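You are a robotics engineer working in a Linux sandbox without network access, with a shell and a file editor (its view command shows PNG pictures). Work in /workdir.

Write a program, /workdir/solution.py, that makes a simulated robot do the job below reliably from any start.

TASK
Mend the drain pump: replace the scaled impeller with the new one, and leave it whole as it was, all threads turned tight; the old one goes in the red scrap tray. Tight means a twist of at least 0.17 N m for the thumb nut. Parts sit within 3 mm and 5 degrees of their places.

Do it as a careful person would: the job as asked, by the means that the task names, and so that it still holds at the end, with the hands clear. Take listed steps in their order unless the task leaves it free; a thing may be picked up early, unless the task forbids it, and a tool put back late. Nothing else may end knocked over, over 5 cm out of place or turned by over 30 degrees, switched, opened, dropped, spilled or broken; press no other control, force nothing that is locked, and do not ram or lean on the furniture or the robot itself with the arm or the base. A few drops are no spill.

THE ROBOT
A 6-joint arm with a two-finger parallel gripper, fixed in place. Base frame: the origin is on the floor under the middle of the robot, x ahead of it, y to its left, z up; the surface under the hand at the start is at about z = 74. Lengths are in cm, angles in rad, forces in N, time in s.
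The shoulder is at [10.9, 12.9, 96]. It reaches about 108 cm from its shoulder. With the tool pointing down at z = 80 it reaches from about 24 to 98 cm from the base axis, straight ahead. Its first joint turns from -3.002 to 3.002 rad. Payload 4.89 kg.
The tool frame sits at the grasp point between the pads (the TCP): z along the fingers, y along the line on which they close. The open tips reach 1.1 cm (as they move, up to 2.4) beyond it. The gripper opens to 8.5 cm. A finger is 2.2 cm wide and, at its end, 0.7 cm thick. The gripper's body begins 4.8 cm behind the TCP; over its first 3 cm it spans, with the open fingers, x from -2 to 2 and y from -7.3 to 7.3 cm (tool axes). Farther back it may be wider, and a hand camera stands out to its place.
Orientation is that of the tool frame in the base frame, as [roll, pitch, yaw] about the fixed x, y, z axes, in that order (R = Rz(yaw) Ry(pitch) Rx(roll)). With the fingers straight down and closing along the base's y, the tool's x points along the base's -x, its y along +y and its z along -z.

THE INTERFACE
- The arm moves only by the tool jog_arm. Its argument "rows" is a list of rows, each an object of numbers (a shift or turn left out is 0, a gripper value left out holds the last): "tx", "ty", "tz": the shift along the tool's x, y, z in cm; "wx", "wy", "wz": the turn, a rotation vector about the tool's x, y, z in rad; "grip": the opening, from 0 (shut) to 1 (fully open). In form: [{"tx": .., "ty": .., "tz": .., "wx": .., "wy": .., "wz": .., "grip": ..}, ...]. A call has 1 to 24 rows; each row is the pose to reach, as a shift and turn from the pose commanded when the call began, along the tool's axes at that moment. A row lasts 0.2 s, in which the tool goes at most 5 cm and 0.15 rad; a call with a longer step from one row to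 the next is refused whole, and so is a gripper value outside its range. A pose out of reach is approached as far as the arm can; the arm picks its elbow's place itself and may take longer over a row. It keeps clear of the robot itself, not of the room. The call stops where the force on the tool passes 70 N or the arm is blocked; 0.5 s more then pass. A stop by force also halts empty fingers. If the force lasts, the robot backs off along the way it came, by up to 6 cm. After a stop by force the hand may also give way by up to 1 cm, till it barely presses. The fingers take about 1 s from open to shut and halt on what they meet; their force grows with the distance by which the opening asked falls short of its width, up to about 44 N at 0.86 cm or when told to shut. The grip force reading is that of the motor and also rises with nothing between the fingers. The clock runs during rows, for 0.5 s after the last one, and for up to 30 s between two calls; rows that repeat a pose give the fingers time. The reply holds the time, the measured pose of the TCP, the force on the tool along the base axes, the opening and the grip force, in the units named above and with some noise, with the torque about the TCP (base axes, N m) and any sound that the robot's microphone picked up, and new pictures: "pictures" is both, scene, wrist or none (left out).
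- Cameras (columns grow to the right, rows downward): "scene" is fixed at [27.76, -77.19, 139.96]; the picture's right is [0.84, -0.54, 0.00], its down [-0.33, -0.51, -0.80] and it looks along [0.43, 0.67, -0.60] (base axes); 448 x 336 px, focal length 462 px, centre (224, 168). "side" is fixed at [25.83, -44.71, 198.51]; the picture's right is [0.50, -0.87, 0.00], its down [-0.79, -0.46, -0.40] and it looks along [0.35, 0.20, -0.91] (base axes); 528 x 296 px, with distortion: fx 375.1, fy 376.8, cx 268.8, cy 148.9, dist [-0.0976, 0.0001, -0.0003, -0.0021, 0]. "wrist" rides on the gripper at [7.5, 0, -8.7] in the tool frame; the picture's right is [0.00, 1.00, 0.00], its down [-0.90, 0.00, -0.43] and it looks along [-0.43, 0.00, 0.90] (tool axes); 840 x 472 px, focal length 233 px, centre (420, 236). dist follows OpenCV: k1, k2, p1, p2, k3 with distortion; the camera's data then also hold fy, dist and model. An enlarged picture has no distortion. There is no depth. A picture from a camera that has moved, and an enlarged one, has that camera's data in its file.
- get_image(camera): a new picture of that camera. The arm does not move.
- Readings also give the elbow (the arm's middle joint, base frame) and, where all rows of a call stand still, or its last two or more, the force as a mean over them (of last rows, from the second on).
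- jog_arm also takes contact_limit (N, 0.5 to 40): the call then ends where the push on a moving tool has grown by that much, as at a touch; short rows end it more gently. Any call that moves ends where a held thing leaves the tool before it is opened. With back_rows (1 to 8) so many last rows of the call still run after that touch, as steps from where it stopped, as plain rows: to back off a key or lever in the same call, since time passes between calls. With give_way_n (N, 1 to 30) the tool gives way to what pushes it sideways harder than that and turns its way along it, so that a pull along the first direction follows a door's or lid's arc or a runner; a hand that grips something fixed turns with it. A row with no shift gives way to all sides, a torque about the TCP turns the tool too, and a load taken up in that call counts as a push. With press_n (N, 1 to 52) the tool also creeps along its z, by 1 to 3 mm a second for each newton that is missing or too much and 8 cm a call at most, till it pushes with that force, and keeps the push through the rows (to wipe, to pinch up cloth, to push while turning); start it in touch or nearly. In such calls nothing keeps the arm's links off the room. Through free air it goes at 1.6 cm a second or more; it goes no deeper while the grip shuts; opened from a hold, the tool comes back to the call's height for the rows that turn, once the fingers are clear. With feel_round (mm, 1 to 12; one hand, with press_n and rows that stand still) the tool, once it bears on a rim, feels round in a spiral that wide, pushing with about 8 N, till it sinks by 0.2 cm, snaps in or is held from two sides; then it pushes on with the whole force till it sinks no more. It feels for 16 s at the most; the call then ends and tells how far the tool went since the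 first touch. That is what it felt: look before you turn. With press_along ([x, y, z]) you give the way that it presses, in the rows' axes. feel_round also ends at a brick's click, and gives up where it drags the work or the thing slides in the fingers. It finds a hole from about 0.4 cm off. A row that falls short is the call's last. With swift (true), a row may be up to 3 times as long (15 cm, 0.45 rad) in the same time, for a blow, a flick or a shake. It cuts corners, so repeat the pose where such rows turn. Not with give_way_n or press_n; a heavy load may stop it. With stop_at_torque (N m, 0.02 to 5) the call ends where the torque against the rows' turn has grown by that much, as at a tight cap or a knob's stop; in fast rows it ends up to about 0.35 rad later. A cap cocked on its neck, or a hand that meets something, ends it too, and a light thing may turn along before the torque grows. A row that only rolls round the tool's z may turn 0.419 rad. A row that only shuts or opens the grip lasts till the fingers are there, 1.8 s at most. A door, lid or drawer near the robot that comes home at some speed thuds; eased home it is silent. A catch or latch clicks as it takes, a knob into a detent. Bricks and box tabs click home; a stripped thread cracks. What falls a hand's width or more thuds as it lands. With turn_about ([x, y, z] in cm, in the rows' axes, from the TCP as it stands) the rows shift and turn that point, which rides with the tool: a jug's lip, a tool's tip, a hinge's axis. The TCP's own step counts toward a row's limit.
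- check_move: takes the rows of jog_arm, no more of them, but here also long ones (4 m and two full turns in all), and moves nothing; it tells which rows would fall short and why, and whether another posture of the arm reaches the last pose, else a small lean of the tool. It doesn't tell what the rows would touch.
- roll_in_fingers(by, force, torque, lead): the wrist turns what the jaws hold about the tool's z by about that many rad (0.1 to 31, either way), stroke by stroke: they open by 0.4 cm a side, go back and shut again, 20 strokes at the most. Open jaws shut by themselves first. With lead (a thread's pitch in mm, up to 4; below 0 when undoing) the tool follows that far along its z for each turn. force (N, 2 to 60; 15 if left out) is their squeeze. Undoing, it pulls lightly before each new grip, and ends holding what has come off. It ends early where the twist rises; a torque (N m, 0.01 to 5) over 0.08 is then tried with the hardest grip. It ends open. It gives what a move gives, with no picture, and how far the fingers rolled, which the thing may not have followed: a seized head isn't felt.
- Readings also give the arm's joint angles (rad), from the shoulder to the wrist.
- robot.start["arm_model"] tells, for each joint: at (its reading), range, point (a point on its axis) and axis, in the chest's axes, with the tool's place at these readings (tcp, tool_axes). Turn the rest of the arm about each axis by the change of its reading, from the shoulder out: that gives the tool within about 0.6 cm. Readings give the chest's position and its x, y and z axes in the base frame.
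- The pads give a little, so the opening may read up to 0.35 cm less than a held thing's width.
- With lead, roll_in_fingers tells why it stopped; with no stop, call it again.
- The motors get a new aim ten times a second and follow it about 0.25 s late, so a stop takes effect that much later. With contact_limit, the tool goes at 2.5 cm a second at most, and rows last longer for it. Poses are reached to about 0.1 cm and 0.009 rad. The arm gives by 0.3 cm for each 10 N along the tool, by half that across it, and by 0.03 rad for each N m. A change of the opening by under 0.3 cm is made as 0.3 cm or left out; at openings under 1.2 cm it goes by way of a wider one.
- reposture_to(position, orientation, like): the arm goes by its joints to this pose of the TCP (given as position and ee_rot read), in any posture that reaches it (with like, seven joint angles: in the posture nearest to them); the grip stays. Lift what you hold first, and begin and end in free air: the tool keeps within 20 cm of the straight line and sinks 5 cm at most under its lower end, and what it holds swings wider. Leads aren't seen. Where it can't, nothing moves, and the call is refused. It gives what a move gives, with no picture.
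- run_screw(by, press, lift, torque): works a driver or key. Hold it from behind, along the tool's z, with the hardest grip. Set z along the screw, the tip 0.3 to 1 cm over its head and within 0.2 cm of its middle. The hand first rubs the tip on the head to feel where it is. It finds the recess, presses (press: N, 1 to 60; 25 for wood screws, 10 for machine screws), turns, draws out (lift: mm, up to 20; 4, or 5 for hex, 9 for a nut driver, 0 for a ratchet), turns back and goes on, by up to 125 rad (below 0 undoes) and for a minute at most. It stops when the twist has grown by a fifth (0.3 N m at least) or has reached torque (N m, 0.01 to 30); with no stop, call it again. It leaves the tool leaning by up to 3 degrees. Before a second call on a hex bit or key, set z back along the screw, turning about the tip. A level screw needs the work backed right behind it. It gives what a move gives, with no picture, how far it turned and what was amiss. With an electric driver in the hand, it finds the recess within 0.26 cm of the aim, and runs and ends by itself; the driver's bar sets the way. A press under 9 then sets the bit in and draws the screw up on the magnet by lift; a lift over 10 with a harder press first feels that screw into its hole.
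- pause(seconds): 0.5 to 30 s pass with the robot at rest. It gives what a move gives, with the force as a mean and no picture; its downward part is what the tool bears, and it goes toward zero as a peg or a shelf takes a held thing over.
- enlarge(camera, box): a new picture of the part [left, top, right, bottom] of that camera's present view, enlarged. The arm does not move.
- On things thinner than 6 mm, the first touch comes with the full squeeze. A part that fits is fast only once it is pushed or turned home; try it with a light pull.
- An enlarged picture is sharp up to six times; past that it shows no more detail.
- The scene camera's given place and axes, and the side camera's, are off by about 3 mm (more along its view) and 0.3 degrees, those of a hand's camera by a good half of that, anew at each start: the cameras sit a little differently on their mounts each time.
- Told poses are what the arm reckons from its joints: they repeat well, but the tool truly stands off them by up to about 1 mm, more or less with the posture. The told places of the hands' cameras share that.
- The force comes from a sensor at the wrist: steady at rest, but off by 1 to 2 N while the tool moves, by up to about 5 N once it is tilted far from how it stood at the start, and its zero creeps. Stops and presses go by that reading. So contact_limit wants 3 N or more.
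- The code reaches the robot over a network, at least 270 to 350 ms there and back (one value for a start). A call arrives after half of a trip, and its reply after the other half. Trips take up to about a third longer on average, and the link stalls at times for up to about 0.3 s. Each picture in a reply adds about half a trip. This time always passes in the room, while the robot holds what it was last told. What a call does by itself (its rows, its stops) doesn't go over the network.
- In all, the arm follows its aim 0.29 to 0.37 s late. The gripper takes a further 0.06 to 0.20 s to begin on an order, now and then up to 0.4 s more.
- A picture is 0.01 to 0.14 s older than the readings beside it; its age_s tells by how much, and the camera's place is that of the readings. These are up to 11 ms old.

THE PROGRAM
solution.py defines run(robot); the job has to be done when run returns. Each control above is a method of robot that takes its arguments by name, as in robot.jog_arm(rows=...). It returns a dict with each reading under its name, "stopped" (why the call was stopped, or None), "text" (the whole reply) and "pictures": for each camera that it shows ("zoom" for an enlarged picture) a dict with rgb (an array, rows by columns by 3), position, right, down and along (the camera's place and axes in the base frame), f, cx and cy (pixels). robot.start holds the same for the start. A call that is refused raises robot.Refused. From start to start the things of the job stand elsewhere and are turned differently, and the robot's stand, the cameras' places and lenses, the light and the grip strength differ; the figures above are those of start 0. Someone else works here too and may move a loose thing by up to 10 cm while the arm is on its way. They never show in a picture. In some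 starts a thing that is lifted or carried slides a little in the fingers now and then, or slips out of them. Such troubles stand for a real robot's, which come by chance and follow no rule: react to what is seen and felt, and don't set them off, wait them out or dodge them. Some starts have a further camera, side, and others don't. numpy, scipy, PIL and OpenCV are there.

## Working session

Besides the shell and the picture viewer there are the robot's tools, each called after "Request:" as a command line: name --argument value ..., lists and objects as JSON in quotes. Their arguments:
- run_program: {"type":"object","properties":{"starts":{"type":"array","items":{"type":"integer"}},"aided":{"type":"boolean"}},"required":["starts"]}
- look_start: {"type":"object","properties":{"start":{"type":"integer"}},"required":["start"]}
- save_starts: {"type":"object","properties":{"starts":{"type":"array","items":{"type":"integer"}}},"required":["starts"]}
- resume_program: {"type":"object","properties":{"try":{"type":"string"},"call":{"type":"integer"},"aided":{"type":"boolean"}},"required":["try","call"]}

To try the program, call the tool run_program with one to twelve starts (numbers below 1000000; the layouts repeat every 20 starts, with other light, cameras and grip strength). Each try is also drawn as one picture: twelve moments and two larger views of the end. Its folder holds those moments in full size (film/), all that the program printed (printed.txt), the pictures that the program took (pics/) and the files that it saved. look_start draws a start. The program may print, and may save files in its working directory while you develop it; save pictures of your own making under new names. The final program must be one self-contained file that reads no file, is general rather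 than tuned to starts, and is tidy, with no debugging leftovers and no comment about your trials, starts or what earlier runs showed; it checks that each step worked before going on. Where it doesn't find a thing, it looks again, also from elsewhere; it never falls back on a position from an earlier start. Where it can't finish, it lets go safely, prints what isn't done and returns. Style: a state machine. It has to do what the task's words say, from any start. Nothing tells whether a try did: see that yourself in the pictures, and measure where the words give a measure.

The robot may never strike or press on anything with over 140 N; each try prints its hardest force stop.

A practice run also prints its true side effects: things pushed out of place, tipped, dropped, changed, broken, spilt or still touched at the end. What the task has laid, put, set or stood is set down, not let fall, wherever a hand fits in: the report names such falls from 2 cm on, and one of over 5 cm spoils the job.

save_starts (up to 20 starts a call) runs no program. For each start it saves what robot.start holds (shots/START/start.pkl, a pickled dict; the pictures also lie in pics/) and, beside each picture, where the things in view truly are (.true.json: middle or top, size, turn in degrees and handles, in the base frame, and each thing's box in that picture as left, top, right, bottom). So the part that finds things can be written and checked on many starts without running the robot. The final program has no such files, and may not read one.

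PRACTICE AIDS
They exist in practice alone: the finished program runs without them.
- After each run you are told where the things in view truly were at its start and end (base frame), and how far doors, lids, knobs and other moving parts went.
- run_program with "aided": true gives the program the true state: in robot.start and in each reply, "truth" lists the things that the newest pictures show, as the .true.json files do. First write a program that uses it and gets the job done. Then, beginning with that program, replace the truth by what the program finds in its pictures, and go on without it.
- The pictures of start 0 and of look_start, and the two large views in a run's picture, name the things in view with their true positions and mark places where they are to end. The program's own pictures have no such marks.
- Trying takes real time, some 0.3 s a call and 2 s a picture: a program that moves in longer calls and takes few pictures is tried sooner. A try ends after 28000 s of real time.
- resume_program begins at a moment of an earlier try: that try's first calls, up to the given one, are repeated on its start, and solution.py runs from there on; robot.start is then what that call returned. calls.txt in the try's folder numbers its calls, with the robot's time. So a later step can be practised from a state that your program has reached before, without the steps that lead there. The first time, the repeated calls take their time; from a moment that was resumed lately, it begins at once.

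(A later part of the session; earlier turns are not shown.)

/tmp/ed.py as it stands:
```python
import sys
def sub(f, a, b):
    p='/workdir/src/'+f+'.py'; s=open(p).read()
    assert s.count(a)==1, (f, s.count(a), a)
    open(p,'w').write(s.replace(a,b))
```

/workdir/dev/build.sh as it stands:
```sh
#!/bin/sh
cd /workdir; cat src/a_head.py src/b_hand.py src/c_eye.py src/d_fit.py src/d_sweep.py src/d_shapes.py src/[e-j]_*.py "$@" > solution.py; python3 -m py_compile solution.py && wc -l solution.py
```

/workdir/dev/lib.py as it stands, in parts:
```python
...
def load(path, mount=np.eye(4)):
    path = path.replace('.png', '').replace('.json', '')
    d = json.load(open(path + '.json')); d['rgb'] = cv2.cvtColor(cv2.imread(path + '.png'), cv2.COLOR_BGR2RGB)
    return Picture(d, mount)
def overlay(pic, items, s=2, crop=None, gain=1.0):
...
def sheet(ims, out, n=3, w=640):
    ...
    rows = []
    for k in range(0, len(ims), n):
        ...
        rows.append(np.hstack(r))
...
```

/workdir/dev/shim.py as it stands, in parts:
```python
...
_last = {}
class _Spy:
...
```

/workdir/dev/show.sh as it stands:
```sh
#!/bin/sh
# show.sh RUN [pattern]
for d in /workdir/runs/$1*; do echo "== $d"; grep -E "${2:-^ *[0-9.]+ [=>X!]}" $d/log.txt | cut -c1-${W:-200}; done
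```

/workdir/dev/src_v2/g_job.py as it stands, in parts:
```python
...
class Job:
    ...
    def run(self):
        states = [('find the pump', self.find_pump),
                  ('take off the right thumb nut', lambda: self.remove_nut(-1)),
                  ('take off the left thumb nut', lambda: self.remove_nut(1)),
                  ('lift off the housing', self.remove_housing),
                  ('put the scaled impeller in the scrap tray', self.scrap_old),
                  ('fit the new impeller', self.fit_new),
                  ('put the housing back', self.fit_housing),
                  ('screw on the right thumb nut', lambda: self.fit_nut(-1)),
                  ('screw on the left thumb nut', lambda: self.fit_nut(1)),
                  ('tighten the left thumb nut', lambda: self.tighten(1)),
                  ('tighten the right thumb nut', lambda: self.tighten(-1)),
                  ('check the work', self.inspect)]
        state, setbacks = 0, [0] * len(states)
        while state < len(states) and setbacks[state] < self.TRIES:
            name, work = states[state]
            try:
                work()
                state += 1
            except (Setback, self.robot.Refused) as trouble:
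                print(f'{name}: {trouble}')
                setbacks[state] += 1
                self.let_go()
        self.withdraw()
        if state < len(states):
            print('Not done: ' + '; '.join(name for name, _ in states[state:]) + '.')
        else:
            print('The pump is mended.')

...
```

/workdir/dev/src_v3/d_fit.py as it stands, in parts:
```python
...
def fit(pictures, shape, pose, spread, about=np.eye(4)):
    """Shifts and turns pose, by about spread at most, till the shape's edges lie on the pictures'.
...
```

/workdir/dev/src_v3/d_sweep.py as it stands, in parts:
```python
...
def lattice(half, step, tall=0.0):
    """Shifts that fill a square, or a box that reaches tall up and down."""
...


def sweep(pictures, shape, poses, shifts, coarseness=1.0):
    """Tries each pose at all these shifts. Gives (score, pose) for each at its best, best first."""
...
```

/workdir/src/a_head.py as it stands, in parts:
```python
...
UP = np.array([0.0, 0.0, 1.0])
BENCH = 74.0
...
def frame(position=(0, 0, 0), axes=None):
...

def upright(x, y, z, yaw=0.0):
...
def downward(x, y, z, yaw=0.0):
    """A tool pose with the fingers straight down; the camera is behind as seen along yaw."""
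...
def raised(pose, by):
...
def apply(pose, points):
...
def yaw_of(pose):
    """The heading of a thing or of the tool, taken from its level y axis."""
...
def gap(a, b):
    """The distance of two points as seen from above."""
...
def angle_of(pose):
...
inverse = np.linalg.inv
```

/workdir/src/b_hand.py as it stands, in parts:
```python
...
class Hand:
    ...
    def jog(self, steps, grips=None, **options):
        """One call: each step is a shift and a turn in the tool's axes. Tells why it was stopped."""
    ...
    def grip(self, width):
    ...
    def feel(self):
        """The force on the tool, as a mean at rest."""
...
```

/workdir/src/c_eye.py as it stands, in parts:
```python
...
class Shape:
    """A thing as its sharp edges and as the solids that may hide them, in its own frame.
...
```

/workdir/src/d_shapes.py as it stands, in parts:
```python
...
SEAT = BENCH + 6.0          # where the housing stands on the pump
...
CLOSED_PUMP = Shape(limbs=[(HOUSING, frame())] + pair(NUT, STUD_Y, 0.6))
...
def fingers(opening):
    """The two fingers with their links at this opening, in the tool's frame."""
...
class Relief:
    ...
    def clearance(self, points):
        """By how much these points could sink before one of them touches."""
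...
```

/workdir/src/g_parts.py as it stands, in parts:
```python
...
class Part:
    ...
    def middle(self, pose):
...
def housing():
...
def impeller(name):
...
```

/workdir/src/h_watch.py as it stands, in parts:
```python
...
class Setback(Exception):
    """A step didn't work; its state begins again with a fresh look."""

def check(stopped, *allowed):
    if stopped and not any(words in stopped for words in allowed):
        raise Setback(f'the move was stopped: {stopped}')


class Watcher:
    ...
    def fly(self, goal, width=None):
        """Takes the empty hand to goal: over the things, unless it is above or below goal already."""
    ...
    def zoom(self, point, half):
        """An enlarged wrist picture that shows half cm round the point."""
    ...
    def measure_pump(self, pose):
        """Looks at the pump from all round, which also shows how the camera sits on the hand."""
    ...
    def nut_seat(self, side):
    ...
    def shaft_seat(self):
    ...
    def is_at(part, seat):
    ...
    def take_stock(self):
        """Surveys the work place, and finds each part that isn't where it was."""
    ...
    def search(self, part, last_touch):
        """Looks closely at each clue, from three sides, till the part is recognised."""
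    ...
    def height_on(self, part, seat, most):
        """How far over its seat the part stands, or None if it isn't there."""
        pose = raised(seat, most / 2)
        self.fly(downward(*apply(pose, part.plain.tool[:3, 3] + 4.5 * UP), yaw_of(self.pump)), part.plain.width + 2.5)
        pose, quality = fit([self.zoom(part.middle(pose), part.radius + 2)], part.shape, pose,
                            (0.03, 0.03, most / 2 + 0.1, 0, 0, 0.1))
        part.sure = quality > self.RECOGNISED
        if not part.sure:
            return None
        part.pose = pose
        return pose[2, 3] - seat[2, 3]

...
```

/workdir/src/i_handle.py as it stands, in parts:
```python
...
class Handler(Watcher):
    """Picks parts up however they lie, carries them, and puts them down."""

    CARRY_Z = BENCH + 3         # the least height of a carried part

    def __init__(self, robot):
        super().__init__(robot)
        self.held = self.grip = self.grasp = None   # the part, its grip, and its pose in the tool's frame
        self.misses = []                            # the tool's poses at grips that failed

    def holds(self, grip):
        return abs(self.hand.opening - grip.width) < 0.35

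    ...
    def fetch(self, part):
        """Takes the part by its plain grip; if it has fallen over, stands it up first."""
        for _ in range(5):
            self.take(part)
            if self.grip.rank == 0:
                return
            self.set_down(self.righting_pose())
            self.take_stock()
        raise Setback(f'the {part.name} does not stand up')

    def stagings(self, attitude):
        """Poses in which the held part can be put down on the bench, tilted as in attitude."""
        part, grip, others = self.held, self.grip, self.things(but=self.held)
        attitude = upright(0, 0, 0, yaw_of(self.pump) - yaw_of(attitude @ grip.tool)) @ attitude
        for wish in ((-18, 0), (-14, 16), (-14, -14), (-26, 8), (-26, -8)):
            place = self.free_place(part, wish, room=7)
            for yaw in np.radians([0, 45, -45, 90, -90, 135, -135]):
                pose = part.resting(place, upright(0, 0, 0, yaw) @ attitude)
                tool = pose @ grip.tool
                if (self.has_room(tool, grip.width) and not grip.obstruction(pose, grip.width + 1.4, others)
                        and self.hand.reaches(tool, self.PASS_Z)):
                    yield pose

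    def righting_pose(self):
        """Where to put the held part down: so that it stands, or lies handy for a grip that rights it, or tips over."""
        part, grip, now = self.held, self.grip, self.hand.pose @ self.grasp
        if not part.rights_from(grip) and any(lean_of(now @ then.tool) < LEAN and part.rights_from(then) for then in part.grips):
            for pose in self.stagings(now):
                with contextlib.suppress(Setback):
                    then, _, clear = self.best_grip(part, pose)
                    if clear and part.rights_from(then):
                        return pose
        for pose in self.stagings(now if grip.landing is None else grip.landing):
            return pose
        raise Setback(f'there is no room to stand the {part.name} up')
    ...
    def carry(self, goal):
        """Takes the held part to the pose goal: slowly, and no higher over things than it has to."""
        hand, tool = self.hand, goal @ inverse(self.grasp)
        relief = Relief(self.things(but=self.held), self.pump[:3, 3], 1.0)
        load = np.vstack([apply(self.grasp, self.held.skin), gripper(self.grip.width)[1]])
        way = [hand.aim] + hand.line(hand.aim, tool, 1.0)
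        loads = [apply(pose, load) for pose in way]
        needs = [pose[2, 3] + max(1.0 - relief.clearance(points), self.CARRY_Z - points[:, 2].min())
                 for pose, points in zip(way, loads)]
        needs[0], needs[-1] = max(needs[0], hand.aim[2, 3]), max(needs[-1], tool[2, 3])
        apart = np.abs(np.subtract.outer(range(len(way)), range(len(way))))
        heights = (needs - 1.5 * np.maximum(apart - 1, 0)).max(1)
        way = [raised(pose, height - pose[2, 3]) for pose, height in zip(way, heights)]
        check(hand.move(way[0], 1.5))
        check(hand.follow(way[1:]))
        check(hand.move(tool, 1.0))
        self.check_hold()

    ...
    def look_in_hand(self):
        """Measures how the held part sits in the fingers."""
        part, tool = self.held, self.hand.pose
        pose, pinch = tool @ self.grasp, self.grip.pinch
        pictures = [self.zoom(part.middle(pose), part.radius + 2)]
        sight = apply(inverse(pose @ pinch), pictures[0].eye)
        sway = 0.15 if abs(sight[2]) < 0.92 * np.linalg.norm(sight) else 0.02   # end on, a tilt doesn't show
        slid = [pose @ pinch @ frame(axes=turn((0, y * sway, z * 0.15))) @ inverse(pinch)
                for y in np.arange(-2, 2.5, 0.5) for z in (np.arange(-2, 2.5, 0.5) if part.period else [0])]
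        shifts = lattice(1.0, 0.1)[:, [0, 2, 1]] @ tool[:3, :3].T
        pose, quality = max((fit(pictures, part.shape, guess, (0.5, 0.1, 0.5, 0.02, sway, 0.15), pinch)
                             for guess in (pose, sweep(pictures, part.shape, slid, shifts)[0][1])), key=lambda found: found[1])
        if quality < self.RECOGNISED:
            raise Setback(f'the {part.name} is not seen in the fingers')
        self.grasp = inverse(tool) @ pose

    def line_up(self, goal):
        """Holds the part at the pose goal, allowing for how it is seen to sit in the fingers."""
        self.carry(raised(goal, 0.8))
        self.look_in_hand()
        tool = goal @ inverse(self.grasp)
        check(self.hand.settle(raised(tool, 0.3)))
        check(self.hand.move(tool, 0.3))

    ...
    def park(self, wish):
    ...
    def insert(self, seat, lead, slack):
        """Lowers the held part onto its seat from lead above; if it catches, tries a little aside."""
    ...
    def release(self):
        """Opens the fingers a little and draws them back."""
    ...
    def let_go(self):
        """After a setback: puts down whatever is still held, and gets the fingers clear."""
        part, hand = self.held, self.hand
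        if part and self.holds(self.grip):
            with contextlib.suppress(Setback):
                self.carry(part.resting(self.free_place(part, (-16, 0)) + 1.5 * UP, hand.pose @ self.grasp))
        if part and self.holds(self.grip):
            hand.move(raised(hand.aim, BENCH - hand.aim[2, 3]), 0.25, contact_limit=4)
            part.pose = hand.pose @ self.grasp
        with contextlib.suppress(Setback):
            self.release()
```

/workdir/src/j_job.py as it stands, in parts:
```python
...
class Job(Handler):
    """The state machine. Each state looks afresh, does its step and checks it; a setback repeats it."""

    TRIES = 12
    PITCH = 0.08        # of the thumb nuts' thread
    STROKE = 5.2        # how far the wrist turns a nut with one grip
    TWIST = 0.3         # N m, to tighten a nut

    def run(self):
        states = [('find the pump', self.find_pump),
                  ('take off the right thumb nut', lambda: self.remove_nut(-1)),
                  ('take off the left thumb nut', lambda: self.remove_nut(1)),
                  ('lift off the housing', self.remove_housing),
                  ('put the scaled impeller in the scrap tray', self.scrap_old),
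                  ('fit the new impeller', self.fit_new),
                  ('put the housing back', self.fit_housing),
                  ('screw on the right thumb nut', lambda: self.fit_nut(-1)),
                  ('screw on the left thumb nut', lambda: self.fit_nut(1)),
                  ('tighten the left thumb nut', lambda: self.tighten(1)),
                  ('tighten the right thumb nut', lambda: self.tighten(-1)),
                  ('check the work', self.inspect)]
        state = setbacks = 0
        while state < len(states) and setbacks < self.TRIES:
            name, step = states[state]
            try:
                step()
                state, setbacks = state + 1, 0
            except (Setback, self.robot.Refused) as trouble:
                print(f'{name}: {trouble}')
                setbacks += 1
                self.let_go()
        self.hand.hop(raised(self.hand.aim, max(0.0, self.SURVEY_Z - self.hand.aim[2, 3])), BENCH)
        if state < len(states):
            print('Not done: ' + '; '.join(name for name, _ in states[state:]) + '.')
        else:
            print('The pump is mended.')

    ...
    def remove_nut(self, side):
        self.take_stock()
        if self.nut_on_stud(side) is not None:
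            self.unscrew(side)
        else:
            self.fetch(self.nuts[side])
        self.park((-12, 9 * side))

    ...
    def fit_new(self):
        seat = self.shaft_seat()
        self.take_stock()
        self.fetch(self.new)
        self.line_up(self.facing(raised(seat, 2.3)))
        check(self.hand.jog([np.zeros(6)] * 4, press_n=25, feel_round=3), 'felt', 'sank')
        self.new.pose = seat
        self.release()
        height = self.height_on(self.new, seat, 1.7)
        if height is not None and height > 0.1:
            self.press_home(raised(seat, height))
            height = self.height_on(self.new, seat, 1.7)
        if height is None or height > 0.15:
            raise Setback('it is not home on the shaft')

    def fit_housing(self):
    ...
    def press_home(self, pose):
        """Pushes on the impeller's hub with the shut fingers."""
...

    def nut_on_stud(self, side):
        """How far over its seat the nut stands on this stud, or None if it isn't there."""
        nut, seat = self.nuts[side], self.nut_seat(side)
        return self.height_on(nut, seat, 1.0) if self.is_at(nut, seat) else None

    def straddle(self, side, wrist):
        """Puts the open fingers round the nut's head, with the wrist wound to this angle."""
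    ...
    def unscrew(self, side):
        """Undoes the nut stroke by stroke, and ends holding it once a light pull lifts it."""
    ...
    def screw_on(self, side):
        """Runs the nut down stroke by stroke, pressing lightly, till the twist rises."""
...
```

```bash
cd /workdir && for s in 2:322 3:544; do r=runs/024_start${s%:*}; n=${s#*:}; grep -E "#($((n-10))|$((n-9))|$((n-8))|$((n-7))|$((n-6))|$((n-5))|$((n-4))|$((n-3))|$((n-2))|$((n-1))|$n|$((n+1))|$((n+2))) " $r/log.txt | cut -c1-170; python3 - <<E
import json,glob,os
# picture index = count of picture calls up to n
calls=[l.split() for l in open('$r/calls.txt') if l[0].isdigit()]
k=sum(1 for c in calls if int(c[0])<=$n and c[3] in('enlarge','get_image'))
pics=sorted(p for p in glob.glob('$r/pics/*.png') if not os.path.basename(p).startswith('000'))
pics.sort(key=lambda p:int(os.path.basename(p).split('_')[0]))
print(pics[k-1])
E
done
```

```text
 579.2   #312 jog_ 1  p=[18.83, 38.3, 83.5] q6=-0.922 F=[-0.7, -0.5, -0.7] Tz=-0.02 o=4.42 
 580.4   #313 jog_ 1  p=[18.9, 38.38, 83.48] q6=-0.918 F=[-0.8, -0.1, -1.1] Tz=-0.01 o=4.42 
 581.6   #314 jog_ 1  p=[18.89, 38.39, 83.48] q6=-0.915 F=[-0.8, -0.5, -1.1] Tz=-0.01 o=4.42 
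 584.0   #315 jog_ 7 {'contact_limit': 8} p=[18.83, 38.32, 79.96] q6=-0.922 F=[-0.7, -0.1, -1.2] Tz=0.01 o=4.42 
 585.1   #316 jog_ 1  p=[18.84, 38.32, 79.98] q6=-0.922 F=[-0.75, -0.19, -1.21] Tz=0.0 o=4.42 
 586.9   #317 jog_ 1  p=[18.84, 38.32, 79.98] q6=-0.922 F=[-0.78, -0.25, -0.98] Tz=0.01 o=3.01 
 588.9   #318 jog_ 5  p=[18.83, 38.33, 82.5] q6=-0.922 F=[-1.1, -0.3, -2.0] Tz=-0.04 o=3.01 
 590.1   #319 jog_ 1  p=[18.83, 38.31, 82.97] q6=-0.92 F=[-1.0, -0.3, -1.8] Tz=-0.02 o=3.01 
 594.3   #320 jog_ 16  p=[18.87, 52.13, 89.68] q6=-0.749 F=[-2.0, -7.8, 4.7] Tz=-0.05 o=3.01 
 595.5   #321 jog_ 1  p=[18.91, 52.27, 89.48] q6=-0.747 F=[-1.3, -6.0, 11.6] Tz=-0.04 o=3.01 
 597.8   #323 jog_ 1  p=[18.91, 52.31, 89.52] q6=-0.749 F=[-0.5, -3.9, 0.7] Tz=-0.01 o=3.01 
 602.3   #324 jog_ 18  p=[18.82, 36.43, 82.99] q6=-0.948 F=[-0.7, -0.2, -1.4] Tz=-0.01 o=3.58 
runs/024_start2/pics/366_zoom.png
 919.4   #534 jog_ 7 {'contact_limit': 8} p=[43.23, -28.98, 80.01] q6=-0.682 F=[0.1, 0.3, 0.4] Tz=0.0 o=4.48 
 920.5   #535 jog_ 1  p=[43.23, -28.98, 80.03] q6=-0.682 F=[0.29, 0.47, 0.2] Tz=-0.01 o=4.48 
 921.7   #536 jog_ 1  p=[43.23, -28.98, 80.03] q6=-0.682 F=[0.3, 0.6, -0.1] Tz=-0.01 o=4.48 
 922.8   #537 jog_ 1  p=[43.23, -28.99, 80.03] q6=-0.696 F=[0.6, 0.2, 0.0] Tz=-0.01 o=4.48 
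 924.0   #538 jog_ 1  p=[43.22, -28.97, 79.92] q6=-0.691 F=[0.2, 0.5, -0.2] Tz=0.0 o=4.48 
 925.7   #539 jog_ 1  p=[43.22, -28.96, 79.92] q6=-0.691 F=[0.11, 0.5, 0.09] Tz=0.0 o=3.01 
 927.7   #540 jog_ 5  p=[43.19, -28.96, 82.42] q6=-0.691 F=[0.3, 0.6, -1.0] Tz=-0.03 o=3.01 
 928.9   #541 jog_ 1  p=[43.22, -28.95, 82.92] q6=-0.691 F=[0.4, 0.7, -0.7] Tz=-0.02 o=3.01 
 933.0   #542 jog_ 16  p=[57.09, -28.96, 89.47] q6=-0.485 F=[-3.3, 0.6, 0.2] Tz=-0.01 o=3.01 
 934.2   #543 jog_ 1  p=[57.24, -28.97, 89.29] q6=-0.485 F=[-2.2, 0.6, 8.1] Tz=0.0 o=3.01 
 936.5   #545 jog_ 1  p=[57.24, -28.94, 89.46] q6=-0.487 F=[0.1, 0.5, -0.8] Tz=-0.02 o=3.01 
 937.8   #546 jog_ 2  p=[55.48, -29.03, 89.51] q6=-0.499 F=[0.9, 0.8, -0.2] Tz=-0.02 o=3.6 
runs/024_start3/pics/596_zoom.png
```

```bash
cd /workdir && ls runs/024_start2/pics | grep png | grep -E "^3[4-7]"; ls runs/024_start3/pics | grep png | grep -E "^(5[7-9]|60)"; cat > /tmp/v1.py <<'E'
import sys; sys.path.insert(0,'/workdir/dev')
from lib import *
ims=[cv2.cvtColor(cv2.imread('/workdir/runs/'+n+'.png'),cv2.COLOR_BGR2RGB) for n in sys.argv[2:]]
sheet(ims,'/tmp/a.png',int(sys.argv[1]),1400//int(sys.argv[1]))
E
python3 /tmp/v1.py 2 024_start2/pics/366_zoom 024_start3/pics/596_zoom
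```

```text
340_zoom.png
344_wrist.png
347_wrist.png
350_wrist.png
353_zoom.png
366_zoom.png
375_wrist.png
379_wrist.png
573_wrist.png
576_wrist.png
579_wrist.png
583_zoom.png
596_zoom.png
605_wrist.png
608_wrist.png
```

View /tmp/a.png

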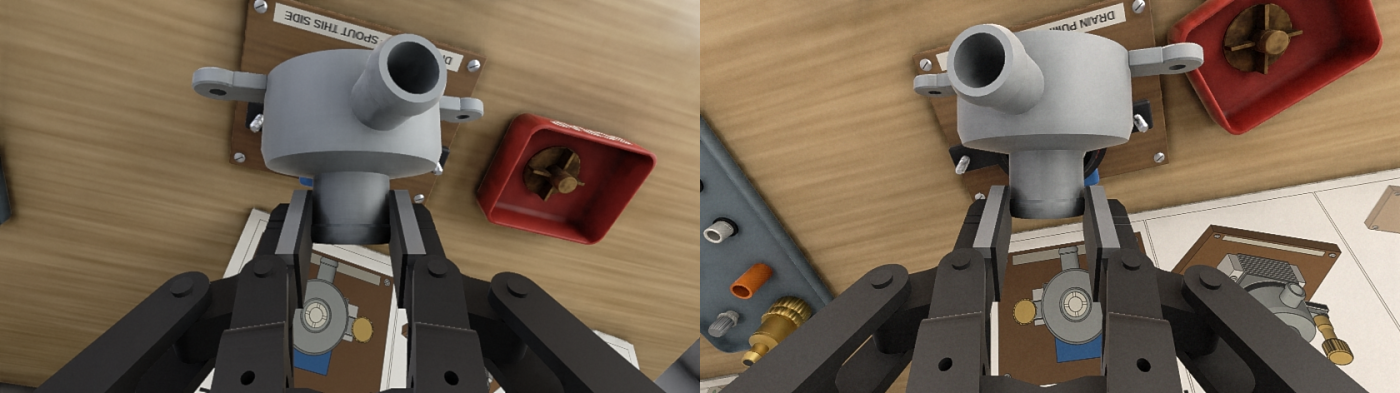

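```bash
cd /workdir && W=200 dev/show.sh 024_start12 | grep -v -E "take_stock|let_go" | sed -n '/fit_nut \[-1\]/,$p' | cut -c1-180; echo; grep -h "look_in_hand #" runs/02[0-4]_*/log.txt | sed -E 's/.*look_in_hand #[0-9]+ //; s/ err.*//' | python3 -c "
import sys,re
for l in sys.stdin:
    v=[float(x) for x in re.findall(r'-?\d+\.?\d*',l.split('slid=')[1])]
    if max(map(abs,v[:3]))>0.4 or max(map(abs,v[3:]))>5: print(l.strip())
"; grep -h -c "look_in_hand #" runs/02[0-4]_*/log.txt | paste -sd+ | bc
```

```text
 765.6 > fit_nut [-1] #415
 778.9 = best_grip #426 thumb nut rank=0.0 w=2.48 open=3.9 clear=True lean=0 slope=0.00 land=0
 784.7 = recognise #428 thumb nut q=0.91 at=[-12.   -9.    2.2] err=[0.02 0.05 0.  ] dyaw=0.0 tilt=0.0/0
 802.3 ! TEST DROP thumb nut at [-12.   -9.1   8.2]
 802.3 X fit_nut: the move was stopped: test drop q=0.91 s=[0.61, 0.59, 0.53]
 806.0 > fit_nut [-1] #442
 836.2 = find_pose #461 thumb nut clue=[-12.   -9.    2.2] q=0.75 at=[-13.9  -7.6   1. ] err=[-0.01  0.14 -0.07] dyaw=0.0 tilt=80.2/80 12s
 836.2 = best_grip #476 thumb nut rank=1.0 w=2.48 open=3.9 clear=True lean=28 slope=0.00 land=0
 859.1 = recognise #478 thumb nut q=0.85 at=[-13.9  -7.6   1. ] err=[ 0.    0.09 -0.07] dyaw=0.0 tilt=80.2/80
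 875.0 = righting_pose #490 at=[-18.    0.    2.2] tilt=0 lean=52
 883.3 = look_in_hand #494 thumb nut q=0.93 slid=[-0.12  0.04  0.05] [ 0.5  0.4 -0.3] err=[0.06 0.11 0.08] dyaw=0.0 tilt=0.6/1
 892.2 = lower #500 [-18.   0.   0.] 0.07
 895.9 = recognise #503 thumb nut q=0.85 at=[-18.   -0.    2.2] err=[ 0.02  0.09 -0.05] dyaw=0.0 tilt=0.0/0
 912.4 = best_grip #514 thumb nut rank=0.0 w=2.48 open=3.9 clear=True lean=0 slope=0.00 land=0
 917.9 = recognise #516 thumb nut q=0.86 at=[-18.    0.    2.2] err=[ 0.05  0.1  -0.05] dyaw=0.0 tilt=0.0/0
 941.1 = look_in_hand #531 thumb nut q=0.94 slid=[ 0.04 -0.09  0.11] [-0.7  0.2  0. ] err=[-0.05  0.02  0.07] dyaw=0.0 tilt=0.6/1
 946.9 = lower #534 [-0.  -5.3  7.1] 7.19
 952.0 = height_on #538 thumb nut h=0.49 q=0.9 err=[ 0.03  0.1  -0.01] dyaw=0.0 tilt=0.0/0
1042.3 ! #572 jog_ 14 {'stop_at_torque': 0.1} p=[67.34, -39.13, 86.5] q6=-1.447 F=[-0.5, 0.1, 0.1] Tz=-0.16 o=2.48 stopped in row 5: the torque grew by the amount asked; the comman
1047.7 = height_on #576 thumb nut h=0.03 q=0.88 err=[0.03 0.11 0.03] dyaw=0.0 tilt=0.0/0
1047.7 > fit_nut [1] #576
1060.9 = best_grip #587 thumb nut rank=0.0 w=2.48 open=3.9 clear=True lean=0 slope=0.00 land=0
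1066.6 = recognise #589 thumb nut q=0.91 at=[-12.    9.    2.2] err=[0.03 0.08 0.  ] dyaw=0.0 tilt=0.0/0
1088.5 ! TEST DROP thumb nut at [-4.1  6.5 11.6]
1088.5 X fit_nut: the move was stopped: test drop q=0.91 s=[0.6, 0.58, 0.53]
1092.2 > fit_nut [1] #605
1122.8 = find_pose #624 thumb nut clue=[-12.    9.    2.2] q=0.17 at=[-13.4   7.7   2.7] err=[ 3.68 -1.78  1.63] dyaw=0.0 tilt=71.7/80 14s
1149.5 = find_pose #633 thumb nut clue=[-15.2   7.2   0.9] q=0.37 at=[-14.6   8.2   1.5] err=[ 2.56 -1.27  0.44] dyaw=0.0 tilt=99.5/80 11s
1175.1 = find_pose #642 thumb nut clue=[-15.2   9.6   0.9] q=0.72 at=[-17.1   9.6   1. ] err=[-0.03  0.11 -0.09] dyaw=0.0 tilt=80.2/80 10s
1175.1 = best_grip #644 thumb nut rank=1.0 w=2.48 open=3.9 clear=True lean=35 slope=0.00 land=0
1191.8 = recognise #646 thumb nut q=0.79 at=[-17.1   9.6   1. ] err=[-0.03  0.1  -0.09] dyaw=0.0 tilt=80.2/80
1207.3 = righting_pose #658 at=[-18.    0.    2.2] tilt=0 lean=45
1214.1 = look_in_hand #662 thumb nut q=0.7 slid=[0.03 0.01 0.03] [-0.7 -0.2  0.1] err=[ 0.03  0.03 -0.04] dyaw=0.0 tilt=0.6/0
1223.2 = lower #668 [-18.   -0.1  -0. ] 0.02
1226.7 = recognise #671 thumb nut q=0.74 at=[-18.   -0.1   2.2] err=[ 0.04  0.03 -0.05] dyaw=0.0 tilt=0.0/0
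1241.5 = best_grip #682 thumb nut rank=0.0 w=2.48 open=3.9 clear=True lean=0 slope=0.00 land=0
1247.3 = recognise #684 thumb nut q=0.89 at=[-18.   -0.1   2.2] err=[ 0.01  0.03 -0.05] dyaw=0.0 tilt=0.0/0
1263.4 X fit_nut: the thumb nut is not in the fingers q=0.89 s=[0.61, 0.58, 0.53]
1267.3 > fit_nut [1] #697
1297.7 = find_pose #716 thumb nut clue=[-18.   -0.1   2.2] q=0.86 at=[-17.9   0.    2.1] err=[-0.02  0.13 -0.05] dyaw=0.0 tilt=0.1/0 9s
1297.7 = best_grip #717 thumb nut rank=0.0 w=2.48 open=3.9 clear=True lean=0 slope=0.00 land=0
1311.6 = recognise #719 thumb nut q=0.89 at=[-18.    0.    2.2] err=[-0.02  0.12  0.  ] dyaw=0.0 tilt=0.0/0
1335.0 = look_in_hand #734 thumb nut q=0.89 slid=[-0.12  0.07  0.06] [ 0.4  0.1 -0.2] err=[-0.03  0.09 -0.01] dyaw=0.0 tilt=0.6/1
1344.6 = lower #740 [-0.   5.2  7.1] 7.17
1349.8 = height_on #744 thumb nut h=0.46 q=0.9 err=[ 0.01  0.11 -0.04] dyaw=0.0 tilt=0.0/0
1441.8 ! #777 jog_ 14 {'stop_at_torque': 0.1} p=[67.34, -28.73, 86.49] q6=-1.236 F=[-1.7, 1.7, 1.1] Tz=-0.12 o=2.48 stopped in row 7: the torque grew by the amount asked; the comma
1447.3 = height_on #781 thumb nut h=-0.0 q=0.91 err=[ 0.02  0.07 -0.  ] dyaw=0.0 tilt=0.0/0
1447.3 > tighten [1] #781
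1475.5 ! #793 roll 0 {'by': 3, 'lead': 0.8, 'force': 30, 'torque': 0.3} p=[67.35, -28.64, 86.21] q6=-1.738 F=[-0.02, 0.01, -0.2] Tz=-0.02 o=3.76 fingers rolled: 0.157 | strokes: 2 
1479.1 > tighten [-1] #795
1508.8 ! #807 roll 0 {'by': 3, 'lead': 0.8, 'force': 30, 'torque': 0.3} p=[67.33, -39.1, 86.25] q6=-1.644 F=[-0.02, 0.07, -0.57] Tz=-0.01 o=3.76 fingers rolled: 0.157 | strokes: 2 
1512.5 > inspect [] #809

new impeller q=0.7 slid=[-0.08  0.04  0.11] [-0.8 -0.5  8.4]
thumb nut q=0.95 slid=[-0.51  0.04 -0.17] [-0.3  5.8 -0.1]
scaled impeller q=0.69 slid=[ 0.01  0.   -0.35] [-6.3  0.2  0.9]
new impeller q=0.7 slid=[ 0.03  0.45 -0.53] [-4.3  0.3 -0.5]
housing q=0.63 slid=[-0.07  0.14 -1.64] [ 3.7 -2.3 -0.3]
thumb nut q=0.89 slid=[ 0.06  0.04 -0.46] [-0.2  0.2  0.1]
scaled impeller q=0.74 slid=[ 0.09 -0.1  -0.28] [ 0.   6.2 -1.1]
scaled impeller q=0.73 slid=[ 0.02 -0.   -0.3 ] [-6.8  0.6 -1.5]
scaled impeller q=0.7 slid=[ 0.05  0.05 -0.22] [ 0.1  6.8 -0.2]
new impeller q=0.8 slid=[0.06 0.05 0.03] [-0.7 -0.9  5.5]
scaled impeller q=0.73 slid=[-0.04  0.11 -0.27] [-0.6  6.7  0.4]
scaled impeller q=0.72 slid=[ 0.01  0.06 -0.23] [-0.2  7.5  0.4]
scaled impeller q=0.73 slid=[-0.05  0.12 -0.26] [-0.   8.   1.8]
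new impeller q=0.69 slid=[ 0.05 -0.38 -0.66] [4.6 0.3 0.6]
scaled impeller q=0.65 slid=[-0.    0.07 -0.28] [-0.1  6.6  0.7]
new impeller q=0.8 slid=[-0.08 -0.03  0.35] [ 1.6 -1.9 15.9]bash: bc: command not found
```

```bash
cd /workdir && cat > /tmp/t5.py <<'E'
import sys,re; sys.path.insert(0,'/workdir/dev')
from lib import *
def picture_of(run,n):
    calls=[l.split() for l in open(run+'/calls.txt') if l[0].isdigit()]
    k=sum(1 for c in calls if int(c[0])<=n and c[3] in('enlarge','get_image'))
    pics=[p for p in glob.glob(run+'/pics/*.png') if not os.path.basename(p).startswith('000')]
    pics.sort(key=lambda p:int(os.path.basename(p).split('_')[0]))
    return pics[k-1]
from scipy.spatial.transform import Rotation as Ro
part=impeller('x'); ims=[]
for run in sorted(glob.glob('/workdir/runs/02[024]_*')):
    L=open(run+'/log.txt').read().split('\n')
    mount=frame([float(x) for x in re.search(r'mount=\[([^]]*)\]',' '.join(L)).group(1).split()])
    w=json.load(open(run+'/pics/000_wrist.json'))
    for i,l in enumerate(L):
        m=re.search(r'look_in_hand #(\d+) (\w+) impeller q=(\S+) slid=(\[.*?\] \[.*?\]) (err=\[.*?\])?.*tilt=(\S+)',l)
        if not m: continue
        prev=[x for x in L[:i] if 'best_grip' in x][-1]
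        if 'rank=0.0' not in prev: continue
        pic=load(picture_of(run,int(m.group(1))),mount)
        CAM=frame((7.5,0,-8.7),Ro.from_matrix(np.array([[0,1,0],[-0.9026,0,-0.4305],[-0.4305,0,0.9026]]).T).as_matrix())
        tool=pic.told@inverse(CAM); pic.screen=Shape(limbs=[(fingers(1.4),tool)])
        pose=tool@inverse(part.plain.tool); pinch=part.plain.pinch
        pose=sweep([pic],part.shape,[pose@upright(0,0,0,a) for a in np.arange(-0.8,0.8,0.08)],lattice(0.2,0.1))[0][1]
        pose=frame((tool@inverse(part.plain.tool))[:3,3],pose[:3,:3])
        out=''
        for sp in ((0.15,0.15,0.15,0.02,0.03,0.15),(0.5,0.1,0.5,0.02,0.15,0.15)):
            p,q=fit([pic],part.shape,pose,sp,pinch); d=inverse(pose)@p
            out+=f" | q={q:.2f} {np.round(d[:3,3],2)} {np.round(np.degrees(angle_of(d)))}"
        print(run[-11:],m.group(2)[:3],m.group(3),m.group(5),m.group(6),out,flush=True)
        if m.group(2)=='scaled' and len(ims)<2 and float(m.group(6).split('/')[0])>5: ims.append(overlay(pic,[(part.shape,p)],s=1,gain=1.6,crop=30))
sheet(ims,'/tmp/a.png',2,700)
E
python3 /tmp/t5.py
```

```text
/020_start0 sca 0.67 err=[ 0.04 -0.11 -0.16] 1.7/0  | q=0.71 [ 0.04  0.01 -0.06] [ 0.  0. -2.] | q=0.71 [ 0.04  0.01 -0.06] [ 0.  0. -2.]
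/020_start0 new 0.7 err=[-0.06 -0.1   0.12] 0.9/0  | q=0.74 [-0.03  0.02  0.09] [ 1.  0. -1.] | q=0.74 [-0.04  0.01  0.09] [ 1.  0. -1.]
020_start11 sca 0.64 err=[ 0.05  0.   -0.03] 0.9/0  | q=0.52 [ 0.05  0.04 -0.09] [ 0. -0.  6.] | q=0.52 [ 0.05  0.05 -0.1 ] [ 0. -0.  6.]
020_start11 new 0.72 err=[ 0.06 -0.04 -0.01] 1.4/0  | q=0.72 [-0.14 -0.    0.05] [0. 1. 0.] | q=0.73 [-0.14 -0.    0.05] [-0.  2.  0.]
/020_start7 sca 0.7 err=[-0.05 -0.09 -0.03] 0.8/0  | q=0.69 [0.05 0.02 0.02] [ 0. -0. -2.] | q=0.69 [0.05 0.02 0.03] [ 0. -1. -2.]
/020_start7 new 0.72 err=[-0.05  0.02  0.11] 0.7/0  | q=0.73 [-0.1  -0.    0.14] [0. 1. 0.] | q=0.73 [-0.11 -0.    0.14] [0. 1. 0.]
/022_start1 sca 0.69 err=[ 0.05  0.11 -0.3 ] 6.2/0  | q=0.68 [ 0.1   0.02 -0.09] [-0. -0.  0.] | q=0.71 [ 0.13  0.01 -0.14] [0. 0. 1.]
/022_start1 new 0.7 err=[ 0.11  0.3  -0.53] 4.5/0  | q=0.73 [0.14 0.01 0.07] [ 0. -0.  0.] | q=0.73 [0.14 0.01 0.1 ] [ 0. -1. -1.]
/022_start5 sca 0.51 err=[-0.02 -0.17 -0.01] 1.2/5  | q=0.40 [-0.02  0.19  0.04] [1. 0. 1.] | q=0.44 [-0.08  0.09  0.15] [1. 3. 4.]
/022_start5 new 0.69 err=[-0.08 -0.09 -0.1 ] 2.6/0  | q=0.70 [ 0.03 -0.    0.11] [-0.  1. -0.] | q=0.71 [ 0.03 -0.    0.11] [-0.  1. -0.]
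/022_start6 sca 0.65 err=[ 0.1   0.03 -0.01] 1.1/1  | q=0.71 [-0.11 -0.01 -0.08] [ 1. -0. -1.] | q=0.72 [-0.11  0.   -0.08] [ 1. -1. -0.]
/022_start6 new 0.71 err=[ 0.02 -0.01  0.07] 0.8/0  | q=0.75 [-0.07 -0.03  0.07] [ 1.  0. -1.] | q=0.75 [-0.09 -0.03  0.02] [ 1.  2. -0.]
/022_start9 sca 0.74 err=[ 0.08 -0.07 -0.2 ] 6.2/1  | q=0.68 [ 0.09 -0.    0.02] [ 0. -0.  0.] | q=0.75 [ 0.19  0.01 -0.11] [1. 0. 0.]
/022_start9 new 0.75 err=[-0.06 -0.14  0.05] 0.5/0  | q=0.73 [0.03 0.01 0.21] [ 0. -0. -0.] | q=0.73 [0.02 0.   0.22] [ 0. -0. -0.]
/024_start1 sca 0.73 err=[ 0.02  0.08 -0.2 ] 6.9/0  | q=0.71 [ 0.14 -0.   -0.1 ] [ 0. -0.  0.] | q=0.71 [ 0.13  0.   -0.18] [ 0.  2. -1.]
/024_start1 new 0.73 err=[ 0.04 -0.1  -0.02] 1.2/0  | q=0.73 [0.06 0.   0.05] [0. 0. 0.] | q=0.74 [0.06 0.   0.05] [0. 0. 0.]
024_start10 sca 0.72 err=[ 0.06 -0.09 -0.03] 0.1/0  | q=0.76 [ 0.13 -0.03 -0.06] [ 0. -1. -0.] | q=0.76 [ 0.14 -0.03 -0.06] [ 0. -1. -0.]
024_start10 new 0.75 err=[-0.06 -0.1  -0.04] 1.2/0  | q=0.76 [ 0.04 -0.04  0.12] [ 0. -0.  0.] | q=0.74 [-0.02 -0.04 -0.03] [0. 6. 0.]
024_start10 new 0.64 err=[-0.12 -0.09  0.06] 1.1/3  | q=0.69 [0.07 0.04 0.1 ] [ 1. -1.  3.] | q=0.66 [0.09 0.04 0.19] [ 1. -4.  2.]
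024_start12 sca 0.7 err=[ 0.22  0.09 -0.24] 6.7/0  | q=0.73 [ 0.08 -0.02 -0.06] [ 0. -0. -0.] | q=0.72 [ 0.02 -0.01 -0.22] [ 0.  7. -0.]
024_start12 new 0.72 err=[-0.06  0.08  0.18] 3.0/0  | q=0.74 [-0.06 -0.01  0.05] [1. 0. 1.] | q=0.75 [-0.05 -0.01  0.09] [ 1. -1.  1.]
024_start13 sca 0.68 err=[-0.01 -0.1  -0.06] 0.3/0  | q=0.76 [ 0.15  0.03 -0.05] [ 0. -0.  1.] | q=0.73 [ 0.14  0.03 -0.07] [0. 0. 1.]
024_start13 new 0.69 err=[-0.16 -0.05  0.14] 1.6/0  | q=0.75 [-0.04  0.01  0.12] [0. 1. 0.] | q=0.75 [-0.04  0.01  0.15] [0. 0. 0.]
/024_start2 sca 0.73 err=[-0.06  0.22 -0.22] 6.9/0  | q=0.74 [ 0.    0.02 -0.05] [ 0.  0. -1.] | q=0.74 [ 0.    0.02 -0.06] [0. 0. 1.]
/024_start2 new 0.7 err=[-0.06 -0.04  0.14] 2.8/0  | q=0.75 [-0.13  0.02  0.08] [ 0.  0. -2.] | q=0.71 [-0.2   0.02 -0.06] [0. 7. 0.]
/024_start3 sca 0.69 err=[-0.09  0.02  0.02] 3.1/0  | q=0.68 [ 0.04  0.06 -0.02] [ 0. -0.  3.] | q=0.68 [ 0.04  0.06 -0.02] [ 0. -0.  3.]
/024_start3 new 0.69 err=[-0.18 -0.08  0.1 ] 0.5/0  | q=0.72 [0.03 0.03 0.25] [-0.  0.  1.] | q=0.70 [-0.04  0.02  0.15] [-0.  6.  1.]
/024_start4 sca 0.72 err=[ 0.16  0.1  -0.23] 7.3/1  | q=0.74 [0.1  0.03 0.  ] [-0. -0.  0.] | q=0.73 [ 0.11  0.03 -0.01] [-0. -0.  0.]
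/024_start4 sca 0.73 err=[ 0.12  0.09 -0.28] 8.5/0  | q=0.74 [0.06 0.04 0.02] [ 0. -0.  1.] | q=0.74 [0.06 0.04 0.02] [ 0. -0.  1.]
/024_start4 new 0.69 err=[ 0.41  0.09 -0.61] 4.6/0  | q=0.75 [0.06 0.02 0.02] [ 0. -1. -0.] | q=0.74 [0.06 0.03 0.02] [ 0. -1.  1.]
/024_start8 sca 0.65 err=[ 0.09 -0.   -0.32] 6.4/0  | q=0.67 [0.09 0.04 0.01] [ 0. -0. -0.] | q=0.66 [ 0.16  0.04 -0.11] [ 0.  1. -0.]
/024_start8 new 0.68 err=[-0.23  0.03  0.11] 3.8/0  | q=0.71 [0.06 0.03 0.09] [ 0. -0. -1.] | q=0.68 [0.06 0.03 0.21] [-0. -3. -1.]
```

View /tmp/a.png

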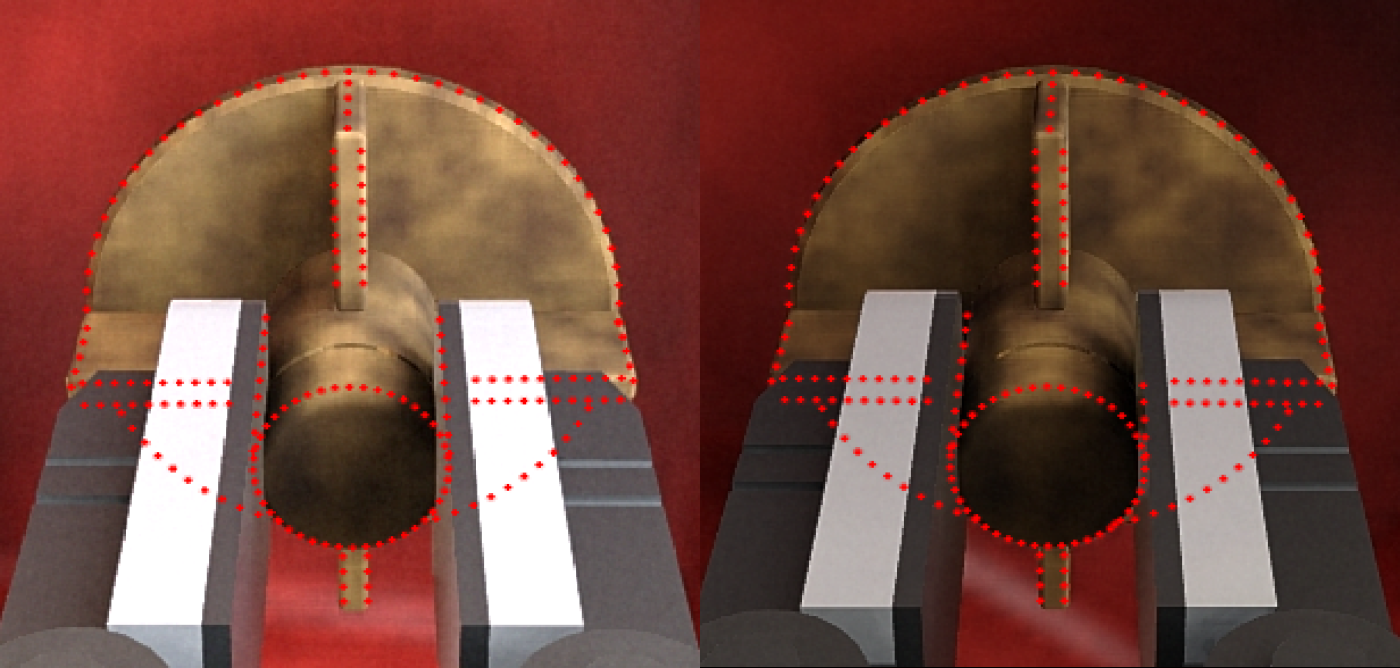

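```bash
cd /workdir && cat > /tmp/e4.py <<'E'
import sys; sys.path.insert(0,'/tmp')
from ed import sub
sub('i_handle', '''        pose, quality = max((fit(pictures, part.shape, guess, (0.5, 0.1, 0.5, 0.02, sway, 0.15), pinch)
                             for guess in (pose, sweep(pictures, part.shape, slid, shifts)[0][1])), key=lambda found: found[1])
        if quality < self.RECOGNISED:
''', '''        firm = fit(pictures, part.shape, pose, (0.15, 0.1, 0.15, 0.02, 0.02, 0.2), pinch)
        pose, quality = max((fit(pictures, part.shape, guess, (0.5, 0.1, 0.5, 0.02, sway, 0.15), pinch)
                             for guess in (pose, sweep(pictures, part.shape, slid, shifts)[0][1])), key=lambda found: found[1])
        if firm[1] > max(quality - 0.08, self.RECOGNISED):
            pose, quality = firm
        if quality < self.RECOGNISED:
''')
sub('i_handle', '''        """Measures how the held part sits in the fingers."""''', '''        """Measures how the held part sits in the fingers; a slide counts only if it fits clearly better."""''')
sub('i_handle', '''    CARRY_Z = BENCH + 3         # the least height of a carried part
''', '''    CARRY_Z = BENCH + 3         # the least height of a carried part,
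    HEADROOM = 2.0              # and how far it keeps over things, for it may slide down in the fingers
''')
sub('i_handle', "max(1.0 - relief.clearance(points), ", "max(self.HEADROOM - relief.clearance(points), ")
sub('i_handle', "        self.carry(raised(goal, 0.8))\n", "        self.carry(raised(goal, 1.5))\n")
sub('i_handle', "(-16, 0)) + 1.5 * UP, hand.pose", "(-16, 0)) + self.HEADROOM * UP, hand.pose")
sub('h_watch', '''def check(stopped, *allowed):''', '''class Undone(Setback):
    """What the state before had done no longer holds; that state begins again."""


def check(stopped, *allowed):''')
sub('j_job', '''        state = setbacks = 0
        while state < len(states) and setbacks < self.TRIES:
            name, step = states[state]
            try:
                step()
                state, setbacks = state + 1, 0
            except (Setback, self.robot.Refused) as trouble:
                print(f'{name}: {trouble}')
                setbacks += 1
                self.let_go()
''', '''        state, setbacks = 0, [0] * len(states)
        while state < len(states) and setbacks[state] < self.TRIES:
            name, step = states[state]
            try:
                step()
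                state += 1
            except (Setback, self.robot.Refused) as trouble:
                print(f'{name}: {trouble}')
                self.let_go()
                setbacks[state] += 1
                if isinstance(trouble, Undone):
                    state -= 1
''')
sub('j_job', '''        self.take_stock()
        self.fetch(self.housing)
        self.insert(self.pump, 2.2, 0.3)
        height = self.height_on(self.housing, self.pump, 1.8)
        if height is None or height > 0.15:
            raise Setback('it is not seated over the studs')

    def fit_nut(self, side):
        self.take_stock()
        if self.nut_on_stud(side) is None:
            self.fetch(self.nuts[side])
            self.insert(raised(self.nut_seat(side), 0.5), 1.2, 0.25)
            if self.nut_on_stud(side) is None:
                raise Setback('it does not stand on its stud')
        self.screw_on(side)
        height = self.nut_on_stud(side)
        if height is None or height > 0.15:
            raise Setback('it has not run down its thread')
''', '''        self.take_stock()
        if gap(self.housing.middle(self.housing.pose), self.pump[:3, 3]) < 9:
            self.fetch(self.housing)
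            self.park((-14, 0))
        if not self.is_home(self.new, self.shaft_seat(), 1.7):
            raise Undone('the new impeller is not home on the shaft')
        self.fetch(self.housing)
        self.insert(self.pump, 2.2, 0.3)
        if not self.is_home(self.housing, self.pump, 1.8):
            raise Setback('it is not seated over the studs')

    def fit_nut(self, side):
        nut, seat = self.nuts[side], self.nut_seat(side)
        self.take_stock()
        if not self.is_at(self.housing, self.pump):
            raise Undone('the housing is not on the pump')
        if not self.on_stud(side):
            self.fetch(nut)
            self.insert(raised(seat, 0.5), 1.2, 0.25)
            if not self.on_stud(side):
                raise Setback('it does not stand on its stud')
        self.screw_on(side)
        if not self.is_home(nut, seat, 1.0):
            if nut.sure:
                self.remove_nut(side)
            raise Setback('it has not run down its thread')
''')
sub('j_job', '''        if self.nut_on_stud(side) is not None:
            self.unscrew(side)''', '''        if self.on_stud(side):
            self.unscrew(side)''')
sub('j_job', '''        height = self.height_on(self.new, seat, 1.7)
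        if height is not None and height > 0.1:
            self.press_home(raised(seat, height))
            height = self.height_on(self.new, seat, 1.7)
        if height is None or height > 0.15:
            raise Setback('it is not home on the shaft')
''', '''        height = self.height_on(self.new, seat, 1.7)
        if height is not None and height > 0.1:
            self.press_home(raised(seat, height))
            self.height_on(self.new, seat, 1.7)
        if not self.new.sure or self.new.pose[2, 3] > seat[2, 3] + self.HOME:
            raise Setback('it is not home on the shaft')
''')
sub('j_job', '''    def nut_on_stud(self, side):
        """How far over its seat the nut stands on this stud, or None if it isn't there."""
        nut, seat = self.nuts[side], self.nut_seat(side)
        return self.height_on(nut, seat, 1.0) if self.is_at(nut, seat) else None
''', '''    def is_home(self, part, seat, most):
        height = self.height_on(part, seat, most)
        return height is not None and height < self.HOME

    def on_stud(self, side):
        return self.height_on(self.nuts[side], self.nut_seat(side), 1.0) is not None
''')
sub('j_job', '''    TWIST = 0.3         # N m, to tighten a nut
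''', '''    TWIST = 0.3         # N m, to tighten a nut
    HOME = 0.15         # how far over its seat a part may seem to stand
''')
sub('h_watch', '''        pose = raised(seat, most / 2)
''', '''        if not self.is_at(part, seat):
            return None
        pose = upright(*seat[:2, 3], seat[2, 3] + most / 2, yaw_of(part.pose))
''')
E
python3 /tmp/e4.py && sed -n '/def fit_new/,/def fit_nut/p' src/j_job.py; grep -n "def facing" -A5 src/i_handle.py; grep -il -E "crack|strip" runs/02[0-4]*/log.txt; grep -h -o -E "sound[^|]*" runs/024*/log.txt | sort | uniq -c
```

```text
    def fit_new(self):
        seat = self.shaft_seat()
        self.take_stock()
        self.fetch(self.new)
        self.line_up(self.facing(raised(seat, 2.3)))
        check(self.hand.jog([np.zeros(6)] * 4, press_n=25, feel_round=3), 'felt', 'sank')
        self.new.pose = seat
        self.release()
        height = self.height_on(self.new, seat, 1.7)
        if height is not None and height > 0.1:
            self.press_home(raised(seat, height))
            self.height_on(self.new, seat, 1.7)
        if not self.new.sure or self.new.pose[2, 3] > seat[2, 3] + self.HOME:
            raise Setback('it is not home on the shaft')

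    def fit_housing(self):
        self.take_stock()
        if gap(self.housing.middle(self.housing.pose), self.pump[:3, 3]) < 9:
            self.fetch(self.housing)
            self.park((-14, 0))
        if not self.is_home(self.new, self.shaft_seat(), 1.7):
            raise Undone('the new impeller is not home on the shaft')
        self.fetch(self.housing)
        self.insert(self.pump, 2.2, 0.3)
        if not self.is_home(self.housing, self.pump, 1.8):
            raise Setback('it is not seated over the studs')

    def fit_nut(self, side):
138:    def facing(self, goal):
139-        """An upright goal, turned as the held part's symmetry allows so that the tool faces the pump's way."""
140-        off = wrap(yaw_of(self.pump) - yaw_of(goal @ inverse(self.grasp)))
141-        return goal @ upright(0, 0, 0, off - wrap(off, self.held.period or 1e-6))
142-
143-    def look_in_hand(self):
```

```bash
cd /workdir && cat > /tmp/e5.py <<'E'
import sys; sys.path.insert(0,'/tmp')
from ed import sub
sub('j_job', '''        height = self.height_on(self.new, seat, 1.7)
        if height is not None and height > 0.1:
            self.press_home(raised(seat, height))
            self.height_on(self.new, seat, 1.7)
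        if not self.new.sure or self.new.pose[2, 3] > seat[2, 3] + self.HOME:
            raise Setback('it is not home on the shaft')
''', '''        if self.is_home(self.new, seat, 1.7):
            return
        if self.new.sure:
            self.press_home(self.new.pose)
        if not self.is_home(self.new, seat, 1.7):
            raise Setback('it is not home on the shaft')
''')
E
python3 /tmp/e5.py && cat > dev/torque.py <<'E'

def run(robot):
    job = Job(_Spy(robot)); _last['job'] = job
    job.pump = upright(57.3, -29.0, SEAT, 0.0); job.tray = None
    job.fly(job.pump @ downward(0, 0, 12))
    pose, q = fit([job.zoom(apply(job.pump, (0, 0, 4)), 7.5)], CLOSED_PUMP, job.pump, (0.5, 0.5, 0.3, 0, 0, 0.05))
    job.measure_pump(upright(*pose[:2, 3], SEAT, yaw_of(pose)))
    hand = job.hand
    for side, way in ((1, 1), (-1, -1)):
        job.straddle(side, 0.0)
        hand.grip(0); hand.feel(); t0 = hand.reply['ft_torque'][2]; q0 = hand.wrist; out = []
        for i in range(14):
            hand.jog([(0, 0, 0, 0, 0, way * 0.012)] * 3)
            t = hand.reply['ft_torque'][2] - t0
            out.append((round(hand.wrist - q0, 3), round(t, 2)))
            if abs(t) > 0.45: break
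        print(side, 'tighten' if way > 0 else 'undo', out, [l for l in hand.reply['text'].split('\n') if 'sound' in l])
        job.release()
E
dev/build.sh dev/shim.py dev/torque.py; tail -2 runs/024_start4/calls.txt
```

```text
1536 solution.py
596 1128.2 s jog_arm
597 1129.3 s jog_arm
```

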